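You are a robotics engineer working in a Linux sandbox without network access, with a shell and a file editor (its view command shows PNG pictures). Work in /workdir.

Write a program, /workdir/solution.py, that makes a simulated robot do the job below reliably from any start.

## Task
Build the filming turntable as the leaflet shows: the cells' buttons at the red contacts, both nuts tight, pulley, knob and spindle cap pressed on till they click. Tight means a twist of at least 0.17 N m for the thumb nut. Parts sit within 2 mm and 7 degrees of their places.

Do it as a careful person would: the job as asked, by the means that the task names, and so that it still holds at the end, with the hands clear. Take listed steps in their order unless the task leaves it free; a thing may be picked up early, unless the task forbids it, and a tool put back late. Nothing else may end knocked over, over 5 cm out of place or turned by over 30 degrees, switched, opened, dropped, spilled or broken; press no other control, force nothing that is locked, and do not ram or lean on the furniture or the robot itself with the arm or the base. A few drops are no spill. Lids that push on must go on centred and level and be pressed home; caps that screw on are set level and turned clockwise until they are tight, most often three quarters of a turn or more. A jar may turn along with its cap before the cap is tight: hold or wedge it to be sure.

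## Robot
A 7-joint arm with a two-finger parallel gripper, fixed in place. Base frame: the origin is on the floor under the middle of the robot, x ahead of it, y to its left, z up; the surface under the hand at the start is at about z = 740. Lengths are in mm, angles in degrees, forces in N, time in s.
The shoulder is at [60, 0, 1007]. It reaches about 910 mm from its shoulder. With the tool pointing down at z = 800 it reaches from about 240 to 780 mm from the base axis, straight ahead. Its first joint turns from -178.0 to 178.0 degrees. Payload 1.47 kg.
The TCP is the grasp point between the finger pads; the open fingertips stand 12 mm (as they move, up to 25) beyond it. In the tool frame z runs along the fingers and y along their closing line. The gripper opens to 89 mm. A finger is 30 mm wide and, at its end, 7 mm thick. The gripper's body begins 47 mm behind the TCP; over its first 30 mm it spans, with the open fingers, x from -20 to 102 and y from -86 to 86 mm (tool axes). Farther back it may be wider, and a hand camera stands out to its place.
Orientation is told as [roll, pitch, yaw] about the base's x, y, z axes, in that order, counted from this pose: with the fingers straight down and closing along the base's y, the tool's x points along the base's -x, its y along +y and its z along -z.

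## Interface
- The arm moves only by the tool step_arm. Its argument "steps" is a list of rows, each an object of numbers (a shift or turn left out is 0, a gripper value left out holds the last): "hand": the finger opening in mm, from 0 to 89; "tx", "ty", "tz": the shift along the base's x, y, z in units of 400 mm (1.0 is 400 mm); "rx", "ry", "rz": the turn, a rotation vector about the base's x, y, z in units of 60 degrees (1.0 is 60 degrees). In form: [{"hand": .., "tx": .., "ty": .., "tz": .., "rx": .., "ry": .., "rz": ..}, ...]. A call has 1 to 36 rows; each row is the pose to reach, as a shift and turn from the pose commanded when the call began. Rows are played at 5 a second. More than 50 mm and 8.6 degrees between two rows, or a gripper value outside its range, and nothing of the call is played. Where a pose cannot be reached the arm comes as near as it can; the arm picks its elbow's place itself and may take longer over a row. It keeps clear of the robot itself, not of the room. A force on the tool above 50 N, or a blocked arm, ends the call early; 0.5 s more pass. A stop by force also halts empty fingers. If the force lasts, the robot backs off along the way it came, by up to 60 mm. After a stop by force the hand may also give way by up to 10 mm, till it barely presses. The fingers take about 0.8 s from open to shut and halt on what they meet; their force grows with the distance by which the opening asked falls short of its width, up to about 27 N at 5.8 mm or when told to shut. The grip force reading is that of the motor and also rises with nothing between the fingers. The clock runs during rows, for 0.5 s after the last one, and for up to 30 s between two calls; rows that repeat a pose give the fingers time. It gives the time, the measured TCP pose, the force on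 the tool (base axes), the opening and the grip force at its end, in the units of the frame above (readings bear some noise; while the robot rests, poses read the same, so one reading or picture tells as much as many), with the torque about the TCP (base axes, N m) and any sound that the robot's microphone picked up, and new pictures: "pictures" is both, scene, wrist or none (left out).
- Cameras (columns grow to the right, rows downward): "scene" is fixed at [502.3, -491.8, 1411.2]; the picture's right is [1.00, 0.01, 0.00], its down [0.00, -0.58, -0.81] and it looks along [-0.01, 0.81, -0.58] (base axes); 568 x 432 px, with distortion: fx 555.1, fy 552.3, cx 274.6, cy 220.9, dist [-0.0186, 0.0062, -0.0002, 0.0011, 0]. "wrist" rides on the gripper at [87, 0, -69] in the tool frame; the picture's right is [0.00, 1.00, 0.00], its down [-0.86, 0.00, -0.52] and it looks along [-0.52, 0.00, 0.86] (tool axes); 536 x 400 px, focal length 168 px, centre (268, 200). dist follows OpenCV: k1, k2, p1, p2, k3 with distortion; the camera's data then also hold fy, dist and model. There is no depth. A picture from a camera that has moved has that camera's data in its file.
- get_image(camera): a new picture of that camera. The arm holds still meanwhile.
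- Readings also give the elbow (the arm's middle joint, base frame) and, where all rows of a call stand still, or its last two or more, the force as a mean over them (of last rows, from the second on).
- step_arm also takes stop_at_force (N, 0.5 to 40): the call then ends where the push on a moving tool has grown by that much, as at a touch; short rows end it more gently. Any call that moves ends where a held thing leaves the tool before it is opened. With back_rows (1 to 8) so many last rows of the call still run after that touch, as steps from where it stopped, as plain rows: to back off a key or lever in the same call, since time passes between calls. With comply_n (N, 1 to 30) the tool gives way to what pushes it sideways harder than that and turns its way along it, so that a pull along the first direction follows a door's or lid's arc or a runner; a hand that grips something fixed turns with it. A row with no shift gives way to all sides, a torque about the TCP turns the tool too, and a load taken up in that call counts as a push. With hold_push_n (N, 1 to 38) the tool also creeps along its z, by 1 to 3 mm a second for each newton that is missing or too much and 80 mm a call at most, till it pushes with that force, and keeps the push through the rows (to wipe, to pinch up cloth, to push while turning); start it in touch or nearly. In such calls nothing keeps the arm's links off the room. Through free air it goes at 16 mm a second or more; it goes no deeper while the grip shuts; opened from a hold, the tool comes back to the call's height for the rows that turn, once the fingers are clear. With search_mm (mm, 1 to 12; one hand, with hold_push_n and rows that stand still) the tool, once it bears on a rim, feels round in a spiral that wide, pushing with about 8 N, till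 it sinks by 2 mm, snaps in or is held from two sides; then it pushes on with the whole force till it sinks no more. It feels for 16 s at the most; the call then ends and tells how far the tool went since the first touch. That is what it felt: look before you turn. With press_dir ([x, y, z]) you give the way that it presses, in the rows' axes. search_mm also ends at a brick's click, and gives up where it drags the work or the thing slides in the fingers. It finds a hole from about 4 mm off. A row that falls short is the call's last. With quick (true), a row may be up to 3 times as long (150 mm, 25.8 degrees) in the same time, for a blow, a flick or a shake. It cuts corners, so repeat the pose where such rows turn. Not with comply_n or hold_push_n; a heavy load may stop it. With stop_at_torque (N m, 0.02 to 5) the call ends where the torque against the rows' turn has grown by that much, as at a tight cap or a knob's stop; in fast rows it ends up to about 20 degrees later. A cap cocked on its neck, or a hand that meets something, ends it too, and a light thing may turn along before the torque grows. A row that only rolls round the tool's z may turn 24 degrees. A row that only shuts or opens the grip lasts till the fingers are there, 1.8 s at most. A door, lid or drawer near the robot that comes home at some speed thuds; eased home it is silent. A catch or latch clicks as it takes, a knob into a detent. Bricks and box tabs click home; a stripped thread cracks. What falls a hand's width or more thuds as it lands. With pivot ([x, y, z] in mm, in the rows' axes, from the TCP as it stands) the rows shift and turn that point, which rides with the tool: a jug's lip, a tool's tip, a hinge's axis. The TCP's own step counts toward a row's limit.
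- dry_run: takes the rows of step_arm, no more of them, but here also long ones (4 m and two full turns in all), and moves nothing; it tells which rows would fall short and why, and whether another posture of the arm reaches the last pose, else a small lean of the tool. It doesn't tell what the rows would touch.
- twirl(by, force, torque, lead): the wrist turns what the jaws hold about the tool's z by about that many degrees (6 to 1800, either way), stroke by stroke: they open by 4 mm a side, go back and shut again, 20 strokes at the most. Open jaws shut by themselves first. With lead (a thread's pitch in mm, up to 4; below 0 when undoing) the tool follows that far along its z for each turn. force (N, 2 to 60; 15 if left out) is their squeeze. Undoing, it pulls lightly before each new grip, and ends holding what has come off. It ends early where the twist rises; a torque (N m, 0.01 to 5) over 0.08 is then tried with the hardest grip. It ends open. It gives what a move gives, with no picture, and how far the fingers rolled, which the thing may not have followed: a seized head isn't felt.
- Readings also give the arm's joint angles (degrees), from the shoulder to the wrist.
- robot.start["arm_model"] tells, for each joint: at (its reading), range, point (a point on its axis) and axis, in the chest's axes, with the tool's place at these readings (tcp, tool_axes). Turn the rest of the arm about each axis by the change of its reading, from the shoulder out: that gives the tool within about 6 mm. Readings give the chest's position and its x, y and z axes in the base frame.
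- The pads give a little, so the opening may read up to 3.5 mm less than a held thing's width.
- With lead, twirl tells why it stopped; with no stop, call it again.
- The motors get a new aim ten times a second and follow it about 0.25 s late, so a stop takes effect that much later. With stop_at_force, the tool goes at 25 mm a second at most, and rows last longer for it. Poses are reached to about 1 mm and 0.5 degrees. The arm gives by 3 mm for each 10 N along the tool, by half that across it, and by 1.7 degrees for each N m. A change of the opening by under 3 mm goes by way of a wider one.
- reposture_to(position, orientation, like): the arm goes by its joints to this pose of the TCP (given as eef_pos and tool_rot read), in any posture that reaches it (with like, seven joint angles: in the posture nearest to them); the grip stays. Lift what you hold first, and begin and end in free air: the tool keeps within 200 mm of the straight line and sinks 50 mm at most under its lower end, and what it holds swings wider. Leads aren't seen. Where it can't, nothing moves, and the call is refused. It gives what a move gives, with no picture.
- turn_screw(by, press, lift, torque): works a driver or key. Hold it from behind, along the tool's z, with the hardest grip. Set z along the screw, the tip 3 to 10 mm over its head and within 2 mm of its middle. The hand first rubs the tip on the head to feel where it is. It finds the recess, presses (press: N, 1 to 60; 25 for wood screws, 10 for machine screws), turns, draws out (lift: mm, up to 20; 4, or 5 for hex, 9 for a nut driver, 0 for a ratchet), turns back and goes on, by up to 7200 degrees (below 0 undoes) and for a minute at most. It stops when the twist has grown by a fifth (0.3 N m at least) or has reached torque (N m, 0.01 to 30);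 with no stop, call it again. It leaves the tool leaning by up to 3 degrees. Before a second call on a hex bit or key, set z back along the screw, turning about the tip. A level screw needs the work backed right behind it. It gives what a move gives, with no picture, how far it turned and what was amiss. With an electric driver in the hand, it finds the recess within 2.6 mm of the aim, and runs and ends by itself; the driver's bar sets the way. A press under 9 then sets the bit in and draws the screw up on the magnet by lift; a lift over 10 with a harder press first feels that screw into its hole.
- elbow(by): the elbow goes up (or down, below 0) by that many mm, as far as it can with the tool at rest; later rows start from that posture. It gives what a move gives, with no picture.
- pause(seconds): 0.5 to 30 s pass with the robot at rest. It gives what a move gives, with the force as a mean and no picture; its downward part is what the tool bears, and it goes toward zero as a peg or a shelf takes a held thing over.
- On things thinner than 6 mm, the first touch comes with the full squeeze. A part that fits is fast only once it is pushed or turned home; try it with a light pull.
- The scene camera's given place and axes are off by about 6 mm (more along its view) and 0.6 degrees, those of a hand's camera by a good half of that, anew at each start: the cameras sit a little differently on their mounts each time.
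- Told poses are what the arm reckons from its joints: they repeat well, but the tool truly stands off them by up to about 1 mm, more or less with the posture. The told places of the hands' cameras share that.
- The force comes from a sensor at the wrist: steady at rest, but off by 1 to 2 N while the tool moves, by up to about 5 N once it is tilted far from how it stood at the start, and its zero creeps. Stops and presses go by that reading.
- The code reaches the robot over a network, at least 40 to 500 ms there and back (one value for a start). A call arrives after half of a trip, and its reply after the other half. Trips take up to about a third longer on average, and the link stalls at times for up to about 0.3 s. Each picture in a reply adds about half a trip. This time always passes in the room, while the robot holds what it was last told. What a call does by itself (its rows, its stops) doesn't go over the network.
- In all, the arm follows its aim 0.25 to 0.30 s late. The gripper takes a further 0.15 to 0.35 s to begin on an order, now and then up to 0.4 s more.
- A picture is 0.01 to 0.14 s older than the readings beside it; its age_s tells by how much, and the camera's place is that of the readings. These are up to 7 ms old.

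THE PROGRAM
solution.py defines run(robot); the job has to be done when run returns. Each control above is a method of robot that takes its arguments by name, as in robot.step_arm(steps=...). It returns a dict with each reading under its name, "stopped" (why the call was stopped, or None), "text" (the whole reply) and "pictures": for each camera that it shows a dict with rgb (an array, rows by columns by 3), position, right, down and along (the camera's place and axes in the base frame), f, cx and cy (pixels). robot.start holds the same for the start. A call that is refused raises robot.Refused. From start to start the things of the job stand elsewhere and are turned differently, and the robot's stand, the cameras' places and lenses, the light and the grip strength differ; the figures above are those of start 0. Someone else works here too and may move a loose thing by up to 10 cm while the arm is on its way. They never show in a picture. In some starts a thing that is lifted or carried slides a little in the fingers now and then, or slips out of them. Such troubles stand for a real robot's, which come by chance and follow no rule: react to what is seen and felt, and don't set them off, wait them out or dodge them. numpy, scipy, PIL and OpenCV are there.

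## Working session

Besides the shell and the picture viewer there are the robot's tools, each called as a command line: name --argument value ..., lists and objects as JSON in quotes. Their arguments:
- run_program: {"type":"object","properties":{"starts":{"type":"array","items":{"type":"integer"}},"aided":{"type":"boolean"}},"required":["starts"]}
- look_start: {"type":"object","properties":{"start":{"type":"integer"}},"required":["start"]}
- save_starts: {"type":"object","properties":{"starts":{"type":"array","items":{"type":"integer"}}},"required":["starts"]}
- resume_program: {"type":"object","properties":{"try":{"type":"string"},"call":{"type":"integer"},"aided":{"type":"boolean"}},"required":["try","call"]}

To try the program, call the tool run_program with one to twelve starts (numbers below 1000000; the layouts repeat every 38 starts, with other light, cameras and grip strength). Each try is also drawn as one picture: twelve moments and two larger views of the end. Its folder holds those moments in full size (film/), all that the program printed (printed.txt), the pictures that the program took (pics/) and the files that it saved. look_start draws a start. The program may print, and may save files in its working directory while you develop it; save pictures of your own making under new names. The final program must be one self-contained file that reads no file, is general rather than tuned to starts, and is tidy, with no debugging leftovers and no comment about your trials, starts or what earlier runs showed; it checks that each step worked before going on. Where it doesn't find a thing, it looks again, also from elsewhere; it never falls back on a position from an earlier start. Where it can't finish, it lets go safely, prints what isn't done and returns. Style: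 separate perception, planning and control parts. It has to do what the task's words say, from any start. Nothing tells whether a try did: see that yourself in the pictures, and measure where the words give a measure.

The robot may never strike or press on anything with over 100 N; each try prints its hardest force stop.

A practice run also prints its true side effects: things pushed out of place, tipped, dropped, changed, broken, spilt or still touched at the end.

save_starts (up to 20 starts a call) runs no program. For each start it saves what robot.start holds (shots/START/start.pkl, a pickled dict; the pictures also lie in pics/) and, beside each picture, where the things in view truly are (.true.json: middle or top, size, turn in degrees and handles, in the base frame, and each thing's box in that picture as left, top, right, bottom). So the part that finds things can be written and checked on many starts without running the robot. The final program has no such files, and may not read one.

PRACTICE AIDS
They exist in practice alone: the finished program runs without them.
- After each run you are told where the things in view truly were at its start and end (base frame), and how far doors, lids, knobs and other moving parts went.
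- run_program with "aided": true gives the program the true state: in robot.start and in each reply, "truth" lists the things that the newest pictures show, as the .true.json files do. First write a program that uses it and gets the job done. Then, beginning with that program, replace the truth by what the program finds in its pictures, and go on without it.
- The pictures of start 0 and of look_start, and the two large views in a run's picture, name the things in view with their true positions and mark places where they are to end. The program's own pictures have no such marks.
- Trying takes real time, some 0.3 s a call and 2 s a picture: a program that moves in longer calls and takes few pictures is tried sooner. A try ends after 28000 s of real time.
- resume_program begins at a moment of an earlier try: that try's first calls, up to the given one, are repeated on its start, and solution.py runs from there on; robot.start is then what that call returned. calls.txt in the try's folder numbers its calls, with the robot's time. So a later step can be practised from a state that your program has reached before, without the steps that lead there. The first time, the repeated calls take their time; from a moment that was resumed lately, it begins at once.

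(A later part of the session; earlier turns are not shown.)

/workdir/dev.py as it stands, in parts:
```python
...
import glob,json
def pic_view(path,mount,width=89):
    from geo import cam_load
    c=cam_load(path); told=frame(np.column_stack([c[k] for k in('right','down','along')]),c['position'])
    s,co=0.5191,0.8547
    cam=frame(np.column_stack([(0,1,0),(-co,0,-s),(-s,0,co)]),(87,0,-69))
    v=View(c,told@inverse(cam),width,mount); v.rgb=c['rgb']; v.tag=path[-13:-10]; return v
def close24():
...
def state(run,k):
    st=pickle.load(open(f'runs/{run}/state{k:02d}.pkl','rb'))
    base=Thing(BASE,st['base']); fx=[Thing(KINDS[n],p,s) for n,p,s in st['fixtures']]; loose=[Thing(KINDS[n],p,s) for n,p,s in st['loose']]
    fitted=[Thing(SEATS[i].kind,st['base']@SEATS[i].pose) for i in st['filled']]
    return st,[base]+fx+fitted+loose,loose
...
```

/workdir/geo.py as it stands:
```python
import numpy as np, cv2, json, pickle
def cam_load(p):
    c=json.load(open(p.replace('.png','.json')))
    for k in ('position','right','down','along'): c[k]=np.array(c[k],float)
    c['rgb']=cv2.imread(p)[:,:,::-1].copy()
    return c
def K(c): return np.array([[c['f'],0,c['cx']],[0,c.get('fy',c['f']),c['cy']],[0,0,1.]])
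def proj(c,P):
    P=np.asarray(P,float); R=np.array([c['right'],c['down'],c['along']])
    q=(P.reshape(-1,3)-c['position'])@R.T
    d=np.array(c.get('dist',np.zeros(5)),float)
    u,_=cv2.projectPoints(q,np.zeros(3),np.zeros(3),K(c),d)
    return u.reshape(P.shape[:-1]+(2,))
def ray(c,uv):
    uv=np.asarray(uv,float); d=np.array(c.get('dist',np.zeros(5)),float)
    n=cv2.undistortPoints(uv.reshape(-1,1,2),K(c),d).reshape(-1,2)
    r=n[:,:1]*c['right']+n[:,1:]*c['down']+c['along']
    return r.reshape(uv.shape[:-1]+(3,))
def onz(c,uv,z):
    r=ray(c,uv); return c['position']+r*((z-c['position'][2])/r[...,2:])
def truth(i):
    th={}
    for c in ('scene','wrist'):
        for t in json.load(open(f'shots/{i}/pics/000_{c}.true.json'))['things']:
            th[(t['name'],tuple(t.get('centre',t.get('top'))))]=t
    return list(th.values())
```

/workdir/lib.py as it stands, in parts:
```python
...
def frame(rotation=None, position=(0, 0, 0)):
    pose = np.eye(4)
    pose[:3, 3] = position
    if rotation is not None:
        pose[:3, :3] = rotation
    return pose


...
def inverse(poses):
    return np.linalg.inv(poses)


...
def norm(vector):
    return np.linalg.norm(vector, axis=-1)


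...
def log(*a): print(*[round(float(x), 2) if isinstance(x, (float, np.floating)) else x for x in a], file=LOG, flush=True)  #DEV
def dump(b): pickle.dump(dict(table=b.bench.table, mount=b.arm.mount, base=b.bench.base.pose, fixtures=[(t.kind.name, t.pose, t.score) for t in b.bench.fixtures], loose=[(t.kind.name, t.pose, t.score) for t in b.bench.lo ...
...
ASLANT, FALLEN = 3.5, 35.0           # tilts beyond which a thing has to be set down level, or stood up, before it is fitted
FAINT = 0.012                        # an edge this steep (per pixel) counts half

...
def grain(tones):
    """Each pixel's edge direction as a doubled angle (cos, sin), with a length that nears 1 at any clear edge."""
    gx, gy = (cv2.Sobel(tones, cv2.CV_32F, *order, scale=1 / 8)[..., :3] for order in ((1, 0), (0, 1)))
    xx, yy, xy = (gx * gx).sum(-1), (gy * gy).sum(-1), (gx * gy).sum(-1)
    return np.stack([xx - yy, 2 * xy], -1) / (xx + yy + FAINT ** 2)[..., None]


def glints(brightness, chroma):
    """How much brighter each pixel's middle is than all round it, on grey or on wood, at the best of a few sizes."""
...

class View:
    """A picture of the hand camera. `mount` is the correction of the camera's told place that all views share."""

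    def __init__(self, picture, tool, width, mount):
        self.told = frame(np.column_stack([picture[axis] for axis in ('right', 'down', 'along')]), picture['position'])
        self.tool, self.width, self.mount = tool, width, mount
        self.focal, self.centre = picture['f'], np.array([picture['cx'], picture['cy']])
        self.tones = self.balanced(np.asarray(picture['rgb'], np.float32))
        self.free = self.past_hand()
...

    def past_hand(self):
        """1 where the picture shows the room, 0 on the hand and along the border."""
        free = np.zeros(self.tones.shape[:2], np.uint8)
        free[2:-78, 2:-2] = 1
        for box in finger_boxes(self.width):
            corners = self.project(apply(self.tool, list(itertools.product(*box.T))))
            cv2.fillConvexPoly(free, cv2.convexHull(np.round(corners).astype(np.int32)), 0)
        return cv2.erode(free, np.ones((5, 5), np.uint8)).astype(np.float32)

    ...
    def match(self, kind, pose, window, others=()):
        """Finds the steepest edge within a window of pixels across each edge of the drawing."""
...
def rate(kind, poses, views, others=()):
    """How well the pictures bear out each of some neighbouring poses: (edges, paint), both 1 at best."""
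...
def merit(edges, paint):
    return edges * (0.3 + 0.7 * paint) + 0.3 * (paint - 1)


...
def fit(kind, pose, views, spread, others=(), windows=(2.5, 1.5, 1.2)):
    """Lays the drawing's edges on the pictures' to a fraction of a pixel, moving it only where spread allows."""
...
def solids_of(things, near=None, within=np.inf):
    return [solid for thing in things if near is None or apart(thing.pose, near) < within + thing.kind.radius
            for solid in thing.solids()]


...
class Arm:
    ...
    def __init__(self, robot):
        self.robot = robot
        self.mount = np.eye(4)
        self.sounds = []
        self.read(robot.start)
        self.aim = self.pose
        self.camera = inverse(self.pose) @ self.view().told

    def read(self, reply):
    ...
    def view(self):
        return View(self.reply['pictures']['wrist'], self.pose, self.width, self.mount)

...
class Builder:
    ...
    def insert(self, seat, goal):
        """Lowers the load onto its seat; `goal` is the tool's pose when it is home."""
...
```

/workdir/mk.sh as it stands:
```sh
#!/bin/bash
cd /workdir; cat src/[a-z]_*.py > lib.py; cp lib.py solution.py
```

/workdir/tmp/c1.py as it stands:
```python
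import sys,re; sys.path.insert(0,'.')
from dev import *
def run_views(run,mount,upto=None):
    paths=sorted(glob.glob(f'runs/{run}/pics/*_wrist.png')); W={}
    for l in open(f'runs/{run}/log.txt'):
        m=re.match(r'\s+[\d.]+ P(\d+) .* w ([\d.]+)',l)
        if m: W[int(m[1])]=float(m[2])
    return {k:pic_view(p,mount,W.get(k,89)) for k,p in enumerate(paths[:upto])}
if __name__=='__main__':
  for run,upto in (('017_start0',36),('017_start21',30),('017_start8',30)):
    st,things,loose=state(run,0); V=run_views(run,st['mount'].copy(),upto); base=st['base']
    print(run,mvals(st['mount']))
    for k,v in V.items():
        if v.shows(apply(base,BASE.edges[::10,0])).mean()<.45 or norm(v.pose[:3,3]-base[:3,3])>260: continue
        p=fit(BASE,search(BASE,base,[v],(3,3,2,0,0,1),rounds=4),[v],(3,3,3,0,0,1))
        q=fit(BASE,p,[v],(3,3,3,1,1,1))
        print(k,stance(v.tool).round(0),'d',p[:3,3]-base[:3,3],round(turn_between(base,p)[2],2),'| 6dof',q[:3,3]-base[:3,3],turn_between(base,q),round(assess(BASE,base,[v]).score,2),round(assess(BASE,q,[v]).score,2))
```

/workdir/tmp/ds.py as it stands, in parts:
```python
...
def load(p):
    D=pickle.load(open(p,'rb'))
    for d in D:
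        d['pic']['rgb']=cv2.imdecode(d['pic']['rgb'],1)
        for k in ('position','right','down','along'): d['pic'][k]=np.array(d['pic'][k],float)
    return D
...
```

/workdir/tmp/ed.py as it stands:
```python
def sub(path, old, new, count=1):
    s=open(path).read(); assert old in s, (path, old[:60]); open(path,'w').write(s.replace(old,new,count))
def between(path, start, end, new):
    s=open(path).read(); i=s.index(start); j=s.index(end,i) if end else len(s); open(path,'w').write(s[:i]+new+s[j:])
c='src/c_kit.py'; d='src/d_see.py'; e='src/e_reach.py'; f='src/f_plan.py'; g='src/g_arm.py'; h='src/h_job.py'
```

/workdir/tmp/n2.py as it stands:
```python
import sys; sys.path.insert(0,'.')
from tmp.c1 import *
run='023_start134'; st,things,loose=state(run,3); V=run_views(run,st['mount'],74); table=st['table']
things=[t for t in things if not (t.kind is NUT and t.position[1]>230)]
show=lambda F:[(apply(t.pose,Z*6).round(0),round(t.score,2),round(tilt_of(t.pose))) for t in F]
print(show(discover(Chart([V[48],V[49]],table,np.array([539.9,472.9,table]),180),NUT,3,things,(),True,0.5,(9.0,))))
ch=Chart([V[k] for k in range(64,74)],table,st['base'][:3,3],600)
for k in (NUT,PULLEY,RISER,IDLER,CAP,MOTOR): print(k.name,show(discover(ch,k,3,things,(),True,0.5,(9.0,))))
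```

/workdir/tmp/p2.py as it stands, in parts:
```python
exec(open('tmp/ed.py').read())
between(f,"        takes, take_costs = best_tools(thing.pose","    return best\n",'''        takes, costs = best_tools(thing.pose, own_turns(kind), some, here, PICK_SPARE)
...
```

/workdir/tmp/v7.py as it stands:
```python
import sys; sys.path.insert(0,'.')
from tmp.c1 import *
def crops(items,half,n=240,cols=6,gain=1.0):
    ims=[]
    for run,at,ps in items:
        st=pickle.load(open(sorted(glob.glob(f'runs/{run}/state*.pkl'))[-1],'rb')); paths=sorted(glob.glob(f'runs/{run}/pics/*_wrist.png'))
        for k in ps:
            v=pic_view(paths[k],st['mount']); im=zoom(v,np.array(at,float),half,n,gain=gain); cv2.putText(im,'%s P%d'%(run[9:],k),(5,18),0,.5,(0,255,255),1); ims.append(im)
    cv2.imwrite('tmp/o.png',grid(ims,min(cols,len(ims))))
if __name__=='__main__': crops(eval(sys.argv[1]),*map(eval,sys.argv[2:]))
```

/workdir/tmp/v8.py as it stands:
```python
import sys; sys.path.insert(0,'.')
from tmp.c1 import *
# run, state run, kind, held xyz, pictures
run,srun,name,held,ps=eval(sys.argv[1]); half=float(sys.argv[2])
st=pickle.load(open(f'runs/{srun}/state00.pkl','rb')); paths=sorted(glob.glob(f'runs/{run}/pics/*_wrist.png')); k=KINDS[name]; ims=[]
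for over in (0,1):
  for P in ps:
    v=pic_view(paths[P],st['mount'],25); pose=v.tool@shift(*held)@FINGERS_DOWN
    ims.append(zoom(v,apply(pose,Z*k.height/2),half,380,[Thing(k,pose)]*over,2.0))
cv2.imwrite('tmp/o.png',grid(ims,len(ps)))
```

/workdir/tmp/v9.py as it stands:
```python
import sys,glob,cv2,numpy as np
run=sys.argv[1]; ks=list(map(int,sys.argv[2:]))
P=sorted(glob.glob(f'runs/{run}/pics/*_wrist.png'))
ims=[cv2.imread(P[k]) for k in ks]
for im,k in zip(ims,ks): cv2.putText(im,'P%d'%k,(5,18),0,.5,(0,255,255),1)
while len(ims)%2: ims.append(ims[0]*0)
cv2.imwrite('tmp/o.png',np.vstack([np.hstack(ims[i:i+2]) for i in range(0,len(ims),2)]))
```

View /workdir/tmp/o.png

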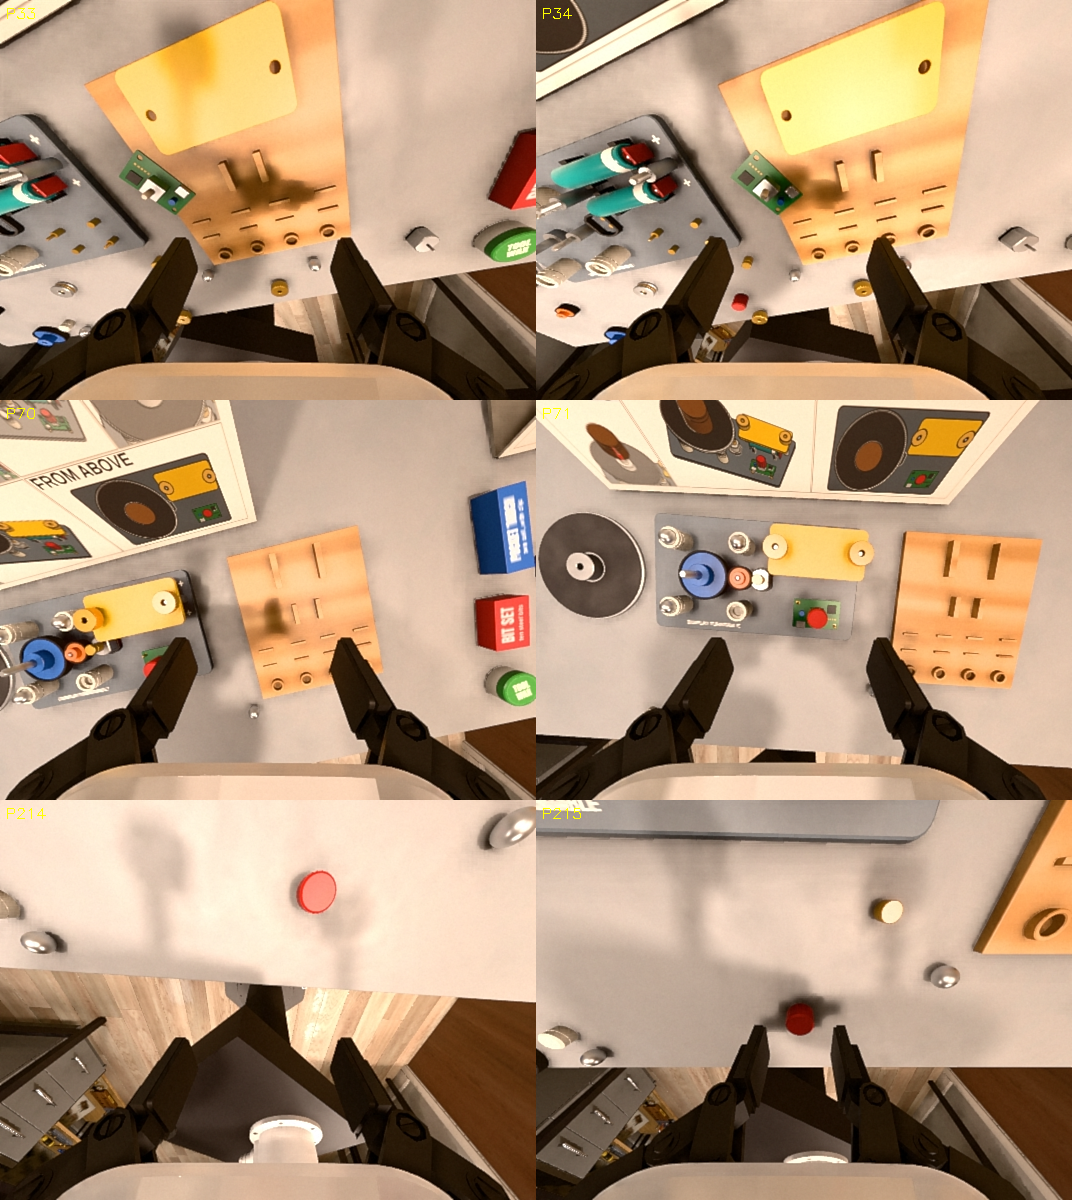

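```bash
cd /workdir; ls runs/027_start158/pics | wc -l; ls runs/027_start158/pics | grep png | tr '\n' ' ' | cut -c1-3000; echo; cat runs/027_start158/pics/$(ls runs/027_start158/pics | grep wrist.json | sed -n 71p); ls runs/027_start158; head -5 runs/027_start158/calls.txt
```

```text
1384
000_scene.png 000_wrist.png 003_wrist.png 005_wrist.png 007_wrist.png 008_wrist.png 010_wrist.png 011_wrist.png 014_wrist.png 016_wrist.png 020_wrist.png 022_wrist.png 023_wrist.png 024_wrist.png 026_wrist.png 027_wrist.png 028_wrist.png 030_wrist.png 031_wrist.png 032_wrist.png 036_wrist.png 037_wrist.png 039_wrist.png 043_wrist.png 046_wrist.png 055_wrist.png 056_wrist.png 058_wrist.png 059_wrist.png 060_wrist.png 064_wrist.png 066_wrist.png 075_wrist.png 076_wrist.png 078_wrist.png 079_wrist.png 080_wrist.png 084_wrist.png 088_wrist.png 095_wrist.png 096_wrist.png 097_wrist.png 098_wrist.png 099_wrist.png 1000_wrist.png 1001_wrist.png 1002_wrist.png 1003_wrist.png 1004_wrist.png 1005_wrist.png 1006_wrist.png 1007_wrist.png 1008_wrist.png 1009_wrist.png 1010_wrist.png 1011_wrist.png 1012_wrist.png 1014_wrist.png 1015_wrist.png 1016_wrist.png 1018_wrist.png 1019_wrist.png 101_wrist.png 1020_wrist.png 1021_wrist.png 1022_wrist.png 1023_wrist.png 1024_wrist.png 1025_wrist.png 1026_wrist.png 1027_wrist.png 1028_wrist.png 1029_wrist.png 102_wrist.png 1030_wrist.png 1031_wrist.png 1032_wrist.png 1033_wrist.png 1034_wrist.png 1035_wrist.png 105_wrist.png 108_wrist.png 170_wrist.png 171_wrist.png 172_wrist.png 173_wrist.png 174_wrist.png 178_wrist.png 180_wrist.png 224_wrist.png 225_wrist.png 226_wrist.png 228_wrist.png 229_wrist.png 232_wrist.png 234_wrist.png 239_wrist.png 241_wrist.png 242_wrist.png 243_wrist.png 244_wrist.png 247_wrist.png 249_wrist.png 255_wrist.png 256_wrist.png 257_wrist.png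 258_wrist.png 259_wrist.png 260_wrist.png 261_wrist.png 262_wrist.png 263_wrist.png 264_wrist.png 266_wrist.png 267_wrist.png 268_wrist.png 269_wrist.png 270_wrist.png 271_wrist.png 272_wrist.png 273_wrist.png 274_wrist.png 275_wrist.png 276_wrist.png 277_wrist.png 278_wrist.png 281_wrist.png 282_wrist.png 283_wrist.png 284_wrist.png 286_wrist.png 287_wrist.png 288_wrist.png 289_wrist.png 292_wrist.png 293_wrist.png 295_wrist.png 296_wrist.png 297_wrist.png 298_wrist.png 300_wrist.png 301_wrist.png 302_wrist.png 303_wrist.png 304_wrist.png 305_wrist.png 306_wrist.png 307_wrist.png 308_wrist.png 309_wrist.png 310_wrist.png 311_wrist.png 312_wrist.png 313_wrist.png 314_wrist.png 315_wrist.png 316_wrist.png 317_wrist.png 319_wrist.png 320_wrist.png 321_wrist.png 322_wrist.png 323_wrist.png 326_wrist.png 327_wrist.png 328_wrist.png 329_wrist.png 330_wrist.png 331_wrist.png 332_wrist.png 333_wrist.png 334_wrist.png 335_wrist.png 337_wrist.png 338_wrist.png 339_wrist.png 341_wrist.png 342_wrist.png 343_wrist.png 345_wrist.png 346_wrist.png 347_wrist.png 349_wrist.png 350_wrist.png 351_wrist.png 352_wrist.png 355_wrist.png 358_wrist.png 360_wrist.png 363_wrist.png 365_wrist.png 367_wrist.png 370_wrist.png 372_wrist.png 374_wrist.png 377_wrist.png 379_wrist.png 381_wrist.png 382_wrist.png 384_wrist.png 385_wrist.png 386_wrist.png 387_wrist.png 388_wrist.png 390_wrist.png 391_wrist.png 392_wrist.png 393_wrist.png 394_wrist.png 395_wrist.png 398_wrist.png 402_wrist.pn

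{"position": [556.5, 306.9, 973.1], "right": [0.5241, -0.8516, 0.0017], "down": [-0.8472, -0.5212, 0.1032], "along": [-0.0869, -0.0555, -0.9946], "f": 167.9, "cx": 268.0, "cy": 200.0, "age_s": 0.037}calls.txt
film
film.png
log.txt
pics
printed.txt
solution.py
state00.pkl
state01.pkl
state02.pkl
state03.pkl
state04.pkl
state05.pkl
state06.pkl
state07.pkl
state08.pkl
state09.pkl
state10.pkl
state11.pkl
state12.pkl
state13.pkl
state14.pkl
state15.pkl
1 2.4 s step_arm
2 3.9 s elbow
3 8.8 s step_arm
4 15.8 s step_arm
5 19.4 s step_arm
```

```bash
cd /workdir; sed -i "s#sorted(glob.glob(f'runs/{run}/pics/\*_wrist.png'))#sorted(glob.glob(f'runs/{run}/pics/*_wrist.png'),key=lambda p:(len(p),p))#" tmp/v7.py tmp/v8.py tmp/v9.py tmp/c1.py tmp/k5.py tmp/n2.py; python tmp/v9.py 027_start158 70 71 214 215
```

```text
(no output)
```

View /workdir/tmp/o.png

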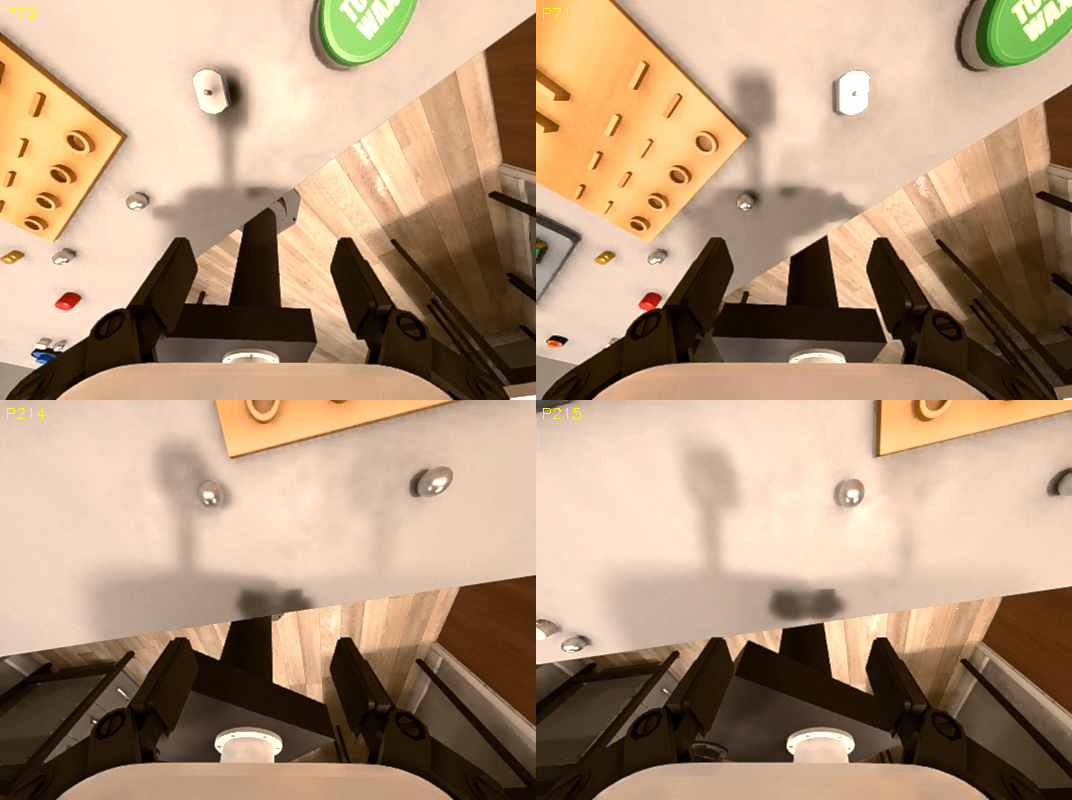

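```bash
cd /workdir; export OMP_NUM_THREADS=1 OPENBLAS_NUM_THREADS=1; cat > tmp/w1.py <<'E'
import sys; sys.path.insert(0,'.')
from tmp.c1 import *
def raw(rgb):
    red, green, blue = np.log(cv2.GaussianBlur(rgb.astype(np.float32), (0, 0), 0.6) + 20).transpose(2, 0, 1)
    return np.stack([red - (green + blue) / 2, (green - blue) * 0.866], -1)
run=sys.argv[1]
P=sorted(glob.glob(f'runs/{run}/pics/*_wrist.png'),key=lambda p:(len(p),p))
for k in map(int,sys.argv[2:]):
    rgb=cv2.imread(P[k])[...,::-1]; ch=raw(rgb)
    c0=np.median(ch[-25:,200:-200].reshape(-1,2),0); c1=np.median(ch[norm(ch-c0)<0.08],0)
    H,xe,ye=np.histogram2d(ch[:240,:,0].ravel(),ch[:240,:,1].ravel(),bins=[np.arange(-.5,.5,.01)]*2); H=ndimage.gaussian_filter(H,1.5); i,j=np.unravel_index(H.argmax(),H.shape)
    print(k,'body',c0,'cast',c1,'mode',round(xe[i],2),round(ye[j],2),'mean',rgb.mean())
E
python tmp/w1.py 027_start158 0 3 5 10 12 15 33 34 70 71 214 215; for r in 153 154 159 165 168 169 171 175 179 180 183; do echo $r; python tmp/w1.py 027_start$r 3 12 62 100; done
```

```text
0 body [0.19 0.1 ] cast [0.19 0.11] mode 0.17 0.09 mean 150.05037313432837
3 body [0.24 0.14] cast [0.23 0.13] mode 0.17 0.08 mean 140.23651119402984
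5 body [0.17 0.09] cast [0.16 0.09] mode 0.15 0.08 mean 139.55210199004975
10 body [0.13 0.09] cast [0.15 0.08] mode 0.15 0.07 mean 142.92103233830846
12 body [0.14 0.11] cast [0.17 0.09] mode 0.18 0.09 mean 144.63322450248756
15 body [0.19 0.13] cast [0.18 0.1 ] mode 0.18 0.09 mean 156.87191075870646
33 body [0.3  0.19] cast [0.3  0.19] mode 0.18 0.09 mean 141.3675186567164
34 body [0.32 0.2 ] cast [0.31 0.2 ] mode 0.18 0.09 mean 153.46371268656716
70 body [0.29 0.17] cast [0.3  0.18] mode 0.18 0.1 mean 154.23164800995025
71 body [0.29 0.15] cast [0.3  0.17] mode 0.18 0.09 mean 145.9060152363184
214 body [0.29 0.17] cast [0.29 0.17] mode 0.17 0.09 mean 142.58768034825871
215 body [0.26 0.15] cast [0.26 0.15] mode 0.16 0.08 mean 150.58771299751243
153
3 body [0.12 0.09] cast [0.11 0.08] mode -0.03 -0.02 mean 85.1391013681592
12 body [0.01 0.01] cast [-0.03 -0.01] mode -0.03 -0.02 mean 101.95321206467662
62 body [0.09 0.06] cast [0.1  0.06] mode -0.03 -0.02 mean 98.35420553482587
100 body [0.01 0.01] cast [ 0. -0.] mode -0.04 -0.02 mean 96.84187810945274
154
3 body [0.1  0.06] cast [0.09 0.06] mode 0.02 0.01 mean 112.24430348258707
12 body [0.07 0.04] cast [0.04 0.03] mode 0.03 0.02 mean 128.6333644278607
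62 body [0.11 0.07] cast [0.11 0.08] mode 0.02 0.01 mean 115.65657493781094
100 body [0.03 0.02] cast [0.01 0.01] mode 0.0 0.0 mean 124.6599953358209
159
3 body [0.18 0.12] cast [0.18 0.12] mode 0.1 0.06 mean 88.19305814676616
12 body [0.14 0.08] cast [0.11 0.07] mode 0.1 0.06 mean 111.17536225124378
62 body [0.23 0.14] cast [0.23 0.15] mode 0.1 0.06 mean 96.66686722636815
100 body [0.14 0.09] cast [0.11 0.07] mode 0.03 0.02 mean 91.81783582089552
165
3 body [-0.    0.03] cast [-0.01  0.02] mode -0.07 -0.02 mean 87.83964241293532
12 body [-0.02  0.01] cast [-0.06 -0.01] mode -0.07 -0.02 mean 98.90025031094527
62 body [0.03 0.06] cast [0.06 0.07] mode -0.07 -0.01 mean 94.95825404228856
100 body [0.01 0.04] cast [0.01 0.04] mode -0.08 -0.02 mean 95.25997512437812
168
3 body [0.16 0.1 ] cast [0.15 0.09] mode 0.09 0.05 mean 121.43803949004975
12 body [0.14 0.08] cast [0.1  0.06] mode 0.09 0.05 mean 140.13858519900498
62 body [0.18 0.11] cast [0.18 0.11] mode 0.08 0.04 mean 122.05296641791045
100 body [0.1  0.06] cast [0.09 0.05] mode 0.08 0.04 mean 118.06252643034826
169
3 body [0.06 0.08] cast [0.04 0.06] mode 0.0 0.03 mean 84.26434390547264
12 body [0.06 0.07] cast [0.   0.04] mode 0.0 0.03 mean 89.93843128109452
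62 body [0.06 0.08] cast [0.01 0.04] mode -0.01 0.03 mean 71.84955379353234
100 body [0.11 0.13] cast [0.11 0.12] mode -0.01 0.03 mean 73.54861162935323
171
3 body [0.03 0.03] cast [0.02 0.01] mode -0.03 -0.02 mean 90.84617381840796
12 body [0.03 0.02] cast [-0.02 -0.  ] mode -0.03 -0.01 mean 97.36143656716418
62 body [0.05 0.03] cast [0.05 0.03] mode -0.03 -0.02 mean 83.60675528606966
100 body [-0.01 -0.01] cast [-0.02 -0.02] mode -0.04 -0.03 mean 97.79057835820896
175
3 body [0.13 0.09] cast [0.12 0.08] mode 0.05 0.03 mean 97.31393345771144
12 body [0.1  0.06] cast [0.06 0.04] mode 0.05 0.03 mean 113.45064365671642
62 body [0.13 0.09] cast [0.13 0.08] mode 0.06 0.04 mean 90.17389458955223
100 body [0.09 0.07] cast [0.06 0.05] mode -0.02 -0.01 mean 84.75520833333333
179
3 body [0.07 0.04] cast [0.06 0.04] mode -0.01 -0.01 mean 119.69119402985075
12 body [0.05 0.02] cast [0.01 0.  ] mode 0.0 0.0 mean 119.87076803482587
62 body [0.1  0.06] cast [0.1  0.06] mode 0.0 0.0 mean 104.02832089552238
100 body [0.06 0.05] cast [0.01 0.  ] mode -0.01 -0.01 mean 121.46904695273632
180
3 body [0.05 0.05] cast [0.04 0.04] mode -0.02 0.0 mean 117.28241293532338
12 body [0.05 0.04] cast [-0.    0.01] mode -0.01 0.0 mean 113.66841573383084
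62 body [0.03 0.04] cast [-0.01  0.01] mode -0.02 0.0 mean 115.0866309079602
100 body [0.03 0.04] cast [-0.01  0.01] mode -0.02 0.0 mean 112.46188432835821
183
3 body [0.05 0.04] cast [0.04 0.03] mode -0.02 0.0 mean 105.4697123756219
12 body [0.04 0.03] cast [-0.    0.01] mode -0.02 0.0 mean 128.83071361940299
62 body [0.06 0.05] cast [0.01 0.02] mode -0.02 0.0 mean 122.14012904228856
100 body [0.06 0.06] cast [0.05 0.05] mode -0.02 0.0 mean 112.35999222636816
```

```bash
cd /workdir; export OMP_NUM_THREADS=1 OPENBLAS_NUM_THREADS=1; cat > tmp/w2.py <<'E'
import sys,glob,cv2,numpy as np
from scipy import ndimage
np.set_printoptions(precision=2,suppress=True,linewidth=200)
CH=np.array([[1,0],[-.5,.866],[-.5,-.866]],np.float32)
def mode(rgb):
    ch=(np.log(cv2.GaussianBlur(rgb.astype(np.float32),(0,0),0.6)+20)@CH)[:240:2,::2].reshape(-1,2)
    bins=np.arange(-.4,.401,.01)
    H=ndimage.gaussian_filter(np.histogram2d(*ch.T,bins=[bins]*2)[0],1.5)
    return bins[list(np.unravel_index(H.argmax(),H.shape))]+.005
for run in sorted(glob.glob('runs/02[0137]_*')):
    P=sorted(glob.glob(f'{run}/pics/*_wrist.png'),key=lambda p:(len(p),p))[:100]
    M=np.array([mode(cv2.imread(p)[...,::-1]) for p in P]); R=np.array([np.median(M[:k+1],0) for k in range(len(M))])
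    ref=np.median(M[9:19],0)
    print(run[5:],ref,'running err',np.linalg.norm(R-ref,axis=1)[[0,1,2,4,6,8,9,12,18,50,-1]],'outliers',(np.linalg.norm(M-ref,axis=1)>.05).mean().round(2))
E
python tmp/w2.py
```

```text
Traceback (most recent call last):
  File "/workdir/tmp/w2.py", line 14, in <module>
    print(run[5:],ref,'running err',np.linalg.norm(R-ref,axis=1)[[0,1,2,4,6,8,9,12,18,50,-1]],'outliers',(np.linalg.norm(M-ref,axis=1)>.05).mean().round(2))
                                    ~~~~~~~~~~~~~~~~~~~~~~~~~~~~^^^^^^^^^^^^^^^^^^^^^^^^^^^^^
IndexError: index 50 is out of bounds for axis 0 with size 19
```

```bash
cd /workdir; export OMP_NUM_THREADS=1 OPENBLAS_NUM_THREADS=1; sed -i 's/12,18,50,-1/12,18,-1/' tmp/w2.py; python tmp/w2.py
```

```text
020_start39 [0.11 0.07] running err [0.17 0.09 0.   0.   0.   0.   0.   0.   0.   0.  ] outliers 0.05
020_start40 [0.11 0.07] running err [0.01 0.   0.01 0.01 0.01 0.01 0.01 0.01 0.01 0.01] outliers 0.0
020_start41 [0.1  0.05] running err [0.17 0.09 0.01 0.01 0.01 0.01 0.01 0.01 0.01 0.01] outliers 0.05
020_start42 [0.11 0.04] running err [0.02 0.01 0.01 0.01 0.01 0.01 0.01 0.01 0.01 0.  ] outliers 0.0
020_start43 [-0.02 -0.  ] running err [0.01 0.01 0.01 0.01 0.01 0.01 0.   0.01 0.01 0.01] outliers 0.0
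020_start45 [0.08 0.05] running err [0.01 0.   0.01 0.01 0.01 0.01 0.   0.01 0.01 0.01] outliers 0.0
020_start48 [-0.02  0.03] running err [0.21 0.15 0.08 0.01 0.01 0.01 0.01 0.01 0.01 0.01] outliers 0.05
020_start49 [0.09 0.05] running err [0.01 0.   0.01 0.01 0.01 0.01 0.   0.01 0.01 0.01] outliers 0.0
020_start50 [-0.02  0.  ] running err [0.01 0.   0.01 0.01 0.01 0.01 0.01 0.01 0.01 0.01] outliers 0.0
020_start51 [0.13 0.07] running err [0.01 0.   0.01 0.01 0.01 0.01 0.01 0.01 0.01 0.01] outliers 0.0
020_start52 [0.01 0.03] running err [0.05 0.03 0.01 0.01 0.01 0.01 0.01 0.01 0.01 0.01] outliers 0.01
020_start53 [0.11 0.08] running err [0.01 0.01 0.01 0.01 0.01 0.01 0.01 0.01 0.01 0.01] outliers 0.0
021_start102 [0.02 0.03] running err [0.   0.   0.   0.   0.   0.   0.   0.   0.   0.01] outliers 0.0
021_start105 [0.08 0.04] running err [0.21 0.12 0.03 0.02 0.01 0.01 0.   0.01 0.01 0.01] outliers 0.02
021_start106 [0.08 0.08] running err [0.01 0.01 0.   0.   0.   0.   0.   0.   0.   0.01] outliers 0.01
021_start111 [0.02 0.01] running err [0.02 0.02 0.01 0.01 0.01 0.01 0.01 0.01 0.01 0.01] outliers 0.02
021_start113 [0.12 0.07] running err [0.18 0.1  0.01 0.01 0.01 0.01 0.01 0.01 0.01 0.01] outliers 0.03
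021_start76 [0.11 0.08] running err [0.01 0.01 0.01 0.01 0.01 0.01 0.01 0.01 0.01 0.01] outliers 0.0
021_start81 [0.06 0.04] running err [0.19 0.1  0.   0.   0.   0.   0.   0.   0.   0.  ] outliers 0.01
021_start85 [0.08 0.04] running err [0.2  0.1  0.01 0.01 0.01 0.01 0.   0.01 0.01 0.01] outliers 0.01
021_start97 [0.08 0.04] running err [0.01 0.   0.01 0.01 0.01 0.01 0.01 0.01 0.01 0.01] outliers 0.06
021_start98 [0.11 0.08] running err [0.18 0.09 0.01 0.01 0.01 0.01 0.01 0.01 0.01 0.01] outliers 0.03
023_start114 [0.05 0.04] running err [0.04 0.02 0.01 0.01 0.01 0.01 0.01 0.01 0.   0.01] outliers 0.0
023_start117 [0.02 0.03] running err [0. 0. 0. 0. 0. 0. 0. 0. 0. 0.] outliers 0.02
023_start125 [0.04 0.02] running err [0.   0.   0.   0.   0.   0.   0.   0.   0.   0.01] outliers 0.01
023_start129 [0.09 0.05] running err [0.01 0.01 0.01 0.01 0.01 0.01 0.01 0.01 0.01 0.01] outliers 0.01
023_start132 [0.09 0.09] running err [0.01 0.01 0.01 0.01 0.01 0.01 0.01 0.01 0.01 0.01] outliers 0.03
023_start134 [0.03 0.04] running err [0.   0.01 0.01 0.01 0.   0.   0.   0.   0.   0.01] outliers 0.11
023_start139 [0.02 0.02] running err [0.17 0.08 0.01 0.01 0.01 0.01 0.01 0.01 0.01 0.01] outliers 0.02
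023_start146 [0.02 0.02] running err [0.01 0.   0.01 0.01 0.01 0.01 0.01 0.01 0.01 0.01] outliers 0.01
023_start148 [0.01 0.03] running err [0.03 0.01 0.01 0.01 0.01 0.01 0.01 0.01 0.01 0.01] outliers 0.01
023_start150 [0.05 0.03] running err [0.05 0.03 0.   0.   0.   0.   0.   0.   0.   0.  ] outliers 0.03
027_start153 [-0.02 -0.01] running err [0. 0. 0. 0. 0. 0. 0. 0. 0. 0.] outliers 0.01
027_start154 [0.02 0.01] running err [0.19 0.11 0.03 0.01 0.01 0.01 0.01 0.01 0.01 0.01] outliers 0.01
027_start158 [0.17 0.09] running err [0.01 0.01 0.01 0.01 0.01 0.01 0.01 0.01 0.01 0.01] outliers 0.03
027_start159 [0.1  0.06] running err [0.21 0.11 0.01 0.01 0.01 0.01 0.01 0.01 0.01 0.01] outliers 0.01
027_start165 [-0.07 -0.01] running err [0.01 0.01 0.01 0.01 0.01 0.01 0.01 0.01 0.01 0.01] outliers 0.01
027_start168 [0.09 0.05] running err [0.02 0.02 0.02 0.01 0.01 0.01 0.01 0.01 0.01 0.01] outliers 0.0
027_start169 [-0.    0.04] running err [0.   0.   0.   0.   0.   0.   0.   0.   0.   0.01] outliers 0.02
027_start171 [-0.03 -0.02] running err [0.02 0.01 0.01 0.01 0.01 0.01 0.01 0.01 0.01 0.01] outliers 0.01
027_start175 [0.05 0.04] running err [0.   0.01 0.01 0.01 0.   0.   0.   0.   0.   0.01] outliers 0.01
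027_start179 [-0. -0.] running err [0. 0. 0. 0. 0. 0. 0. 0. 0. 0.] outliers 0.0
027_start180 [-0.01  0.01] running err [0.01 0.01 0.   0.   0.   0.   0.   0.   0.   0.  ] outliers 0.02
027_start183 [-0.02  0.  ] running err [0.02 0.01 0.01 0.01 0.01 0.01 0.01 0.01 0.01 0.01] outliers 0.03
```

```bash
cd /workdir; export OMP_NUM_THREADS=1 OPENBLAS_NUM_THREADS=1; cp lib.py tmp/lib_old.py; python - <<'E'
exec(open('tmp/ed.py').read())
between(d,'class View:','    def past_hand','''def commonest(chroma):
    bins = np.arange(-0.4, 0.401, 0.01)
    counts = ndimage.gaussian_filter(np.histogram2d(*chroma.reshape(-1, 2).T, bins=(bins, bins))[0], 1.5)
    return bins[list(np.unravel_index(counts.argmax(), counts.shape))] + 0.005


def tones_of(rgb, casts):
    """Log brightness, chroma and glint. The colour cast that the grey table shows is added to the list and taken out."""
    logs = np.log(cv2.GaussianBlur(np.asarray(rgb, np.float32), (0, 0), 0.6) + 20)
    casts.append(commonest(logs[:240:2, ::2] @ CHROMA))
    white = np.float32(np.median(casts, 0) @ np.linalg.pinv(CHROMA))
    brightness, chroma = logs.mean(-1), np.minimum(logs - white, np.log(255 + 20) - white.max()) @ CHROMA
    return np.dstack([brightness, chroma, glints(brightness, chroma)]).astype(np.float32)


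def told_place(picture):
    return frame(np.column_stack([picture[axis] for axis in ('right', 'down', 'along')]), picture['position'])


class View:
    """A picture of the hand camera. All views share `mount`, the correction of its told place, and its colour `casts`."""

    def __init__(self, picture, tool, width, mount, casts):
        self.told, self.tool, self.width, self.mount = told_place(picture), tool, width, mount
        self.focal, self.centre = picture['f'], np.array([picture['cx'], picture['cy']])
        self.tones = tones_of(picture['rgb'], casts)
        self.free = self.past_hand()
        self.grain = grain(self.tones) * self.free[..., None]

    @property
    def pose(self):
        return self.told @ self.mount

''')
sub(d,"FAINT = 0.012 ","CHROMA = np.float32([(1, 0), (-0.5, 0.866), (-0.5, -0.866)])  # from log red, green and blue\nFAINT = 0.012 ")
sub(g,"        self.mount = np.eye(4)\n","        self.mount, self.casts = np.eye(4), []\n")
sub(g,"inverse(self.pose) @ self.view().told","inverse(self.pose) @ told_place(robot.start['pictures']['wrist'])")
sub(g,"self.width, self.mount)","self.width, self.mount, self.casts)")
sub('dev.py',"v=View(c,told@inverse(cam),width,mount)","v=View(c,told@inverse(cam),width,mount,casts_of(path))")
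sub('dev.py',"def pic_view(","""_C={}
def casts_of(path):
    import os
    dn=os.path.dirname(path)
    if dn not in _C:
        _C[dn]=[]
        for p in sorted(glob.glob(dn+'/*_wrist.png'),key=lambda p:(len(p),p))[1:8]: tones_of(cv2.imread(p)[...,::-1],_C[dn])
    return list(_C[dn])
def pic_view(""")
E
./mk.sh; cat > tmp/w3.py <<'E'
import sys; sys.path.insert(0,'.')
from tmp.c1 import *
import tmp.lib_old as O, lib
from geo import cam_load
out=[]
for run in sys.argv[2:]:
    P=sorted(glob.glob(f'runs/{run}/pics/*_wrist.png'),key=lambda p:(len(p),p))
    L=open(f'runs/{run}/log.txt').read().split('\n'); k=-1
    for i,l in enumerate(L):
        if l.startswith('=='):
            k+=1; name=re.match(r'== (\D+) ',l)[1]; ps=[]
            for m in L[i+1:i+14]:
                r=re.match(r'\s+[\d.]+ P(\d+) ',m)
                if r: ps.append(int(r[1]))
                if m.startswith('  seen'): break
            seen=[re.match(r'  seen (\D+) \[(.*?)\]',m) for m in L[i+1:i+18]]; seen=[s for s in seen if s and s[1]==name]
            if not seen or len(ps)!=2: continue
            st,things,loose=state(run,k); pos=np.array([float(x) for x in seen[0][2].split()])
            c=[t for t in loose if t.kind.name==name and norm(t.position-pos)<6]
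            if not c: continue
            t=c[0]; pose=t.pose.copy(); pose[:3,3]=pos
            V=[pic_view(P[j],st['mount']) for j in ps]; W=[O.View(cam_load(P[j]),v.tool,89,st['mount']) for j,v in zip(ps,V)]
            oth=solids_of([x for x in things if x is not t],pose,t.kind.radius+40)
            pose=fit(t.kind,pose,V,(1,1,0,0,0,2*bool(t.kind.symmetry)),oth)
            ok=next(x for x in O.KIT if x.name==name)
            a=np.ravel(rate(t.kind,pose[None],V,oth)); b=np.ravel(O.rate(ok,pose[None],W,oth))
            out.append((run,name,ps[0],merit(*b),merit(*a),*b,*a))
pickle.dump(out,open(sys.argv[1],'wb'))
E
(python tmp/w3.py tmp/w3a.pkl $(ls runs | grep -E '^027') & python tmp/w3.py tmp/w3b.pkl $(ls runs | grep -E '^023|^021') ; wait); cat > tmp/w4.py <<'E'
import pickle,numpy as np
np.set_printoptions(precision=2,suppress=True,linewidth=200)
D=pickle.load(open('tmp/w3a.pkl','rb'))+pickle.load(open('tmp/w3b.pkl','rb'))
for n in sorted({d[1] for d in D}):
    S=[d for d in D if d[1]==n]; A=np.array([d[3:] for d in S])
    print(n.ljust(15),len(S),'old',np.percentile(A[:,0],[0,10,50]),'new',np.percentile(A[:,1],[0,10,50]),'paint old',np.percentile(A[:,3],[0,10,50]),'new',np.percentile(A[:,5],[0,10,50]),'worst',S[A[:,1].argmin()][:3:2])
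E
python tmp/w4.py
```

```text
ball            116 old [0.03 0.41 0.6 ] new [0.34 0.59 0.69] paint old [0.12 0.67 0.91] new [0.76 0.97 0.99] worst ('021_start102', 106)
cell            64 old [0.36 0.7  0.78] new [0.35 0.74 0.81] paint old [0.49 0.86 0.96] new [0.48 0.96 0.98] worst ('027_start183', 19)
control board   31 old [0.64 0.72 0.77] new [0.71 0.75 0.77] paint old [0.79 0.9  0.94] new [0.86 0.92 0.95] worst ('021_start113', 68)
cover           32 old [0.17 0.79 0.94] new [0.58 0.89 0.94] paint old [0.21 0.84 0.98] new [0.65 0.95 0.99] worst ('027_start158', 33)
drive wheel     30 old [0.91 0.92 0.93] new [0.91 0.92 0.93] paint old [0.99 0.99 1.  ] new [0.99 0.99 1.  ] worst ('021_start106', 108)
idler wheel     30 old [0.73 0.81 0.87] new [0.75 0.82 0.87] paint old [0.88 0.96 0.99] new [0.9  0.96 0.99] worst ('021_start106', 115)
knob            31 old [0.82 0.89 0.92] new [0.88 0.92 0.93] paint old [0.88 0.96 0.99] new [0.94 0.99 0.99] worst ('027_start158', 179)
motor           31 old [0.26 0.55 0.62] new [0.53 0.6  0.65] paint old [0.59 0.86 0.97] new [0.98 0.99 0.99] worst ('027_start158', 70)
platter         26 old [0.73 0.76 0.81] new [0.75 0.76 0.81] paint old [0.91 0.92 0.98] new [0.91 0.93 0.98] worst ('027_start159', 146)
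pulley          30 old [0.59 0.68 0.74] new [0.59 0.68 0.77] paint old [0.79 0.79 0.89] new [0.79 0.83 0.91] worst ('027_start158', 186)
riser           27 old [0.66 0.82 0.86] new [0.8  0.82 0.86] paint old [0.71 0.91 0.93] new [0.85 0.9  0.94] worst ('021_start105', 274)
spindle cap     27 old [0.76 0.84 0.86] new [0.76 0.84 0.86] paint old [0.95 0.96 0.97] new [0.96 0.96 0.97] worst ('021_start106', 157)
thrust bearing  31 old [0.74 0.8  0.86] new [0.84 0.85 0.88] paint old [0.8  0.91 0.99] new [0.98 0.99 0.99] worst ('023_start139', 66)
thumb nut       62 old [0.56 0.69 0.79] new [0.63 0.78 0.87] paint old [0.6  0.79 0.87] new [0.79 0.87 0.94] worst ('021_start98', 47)
```

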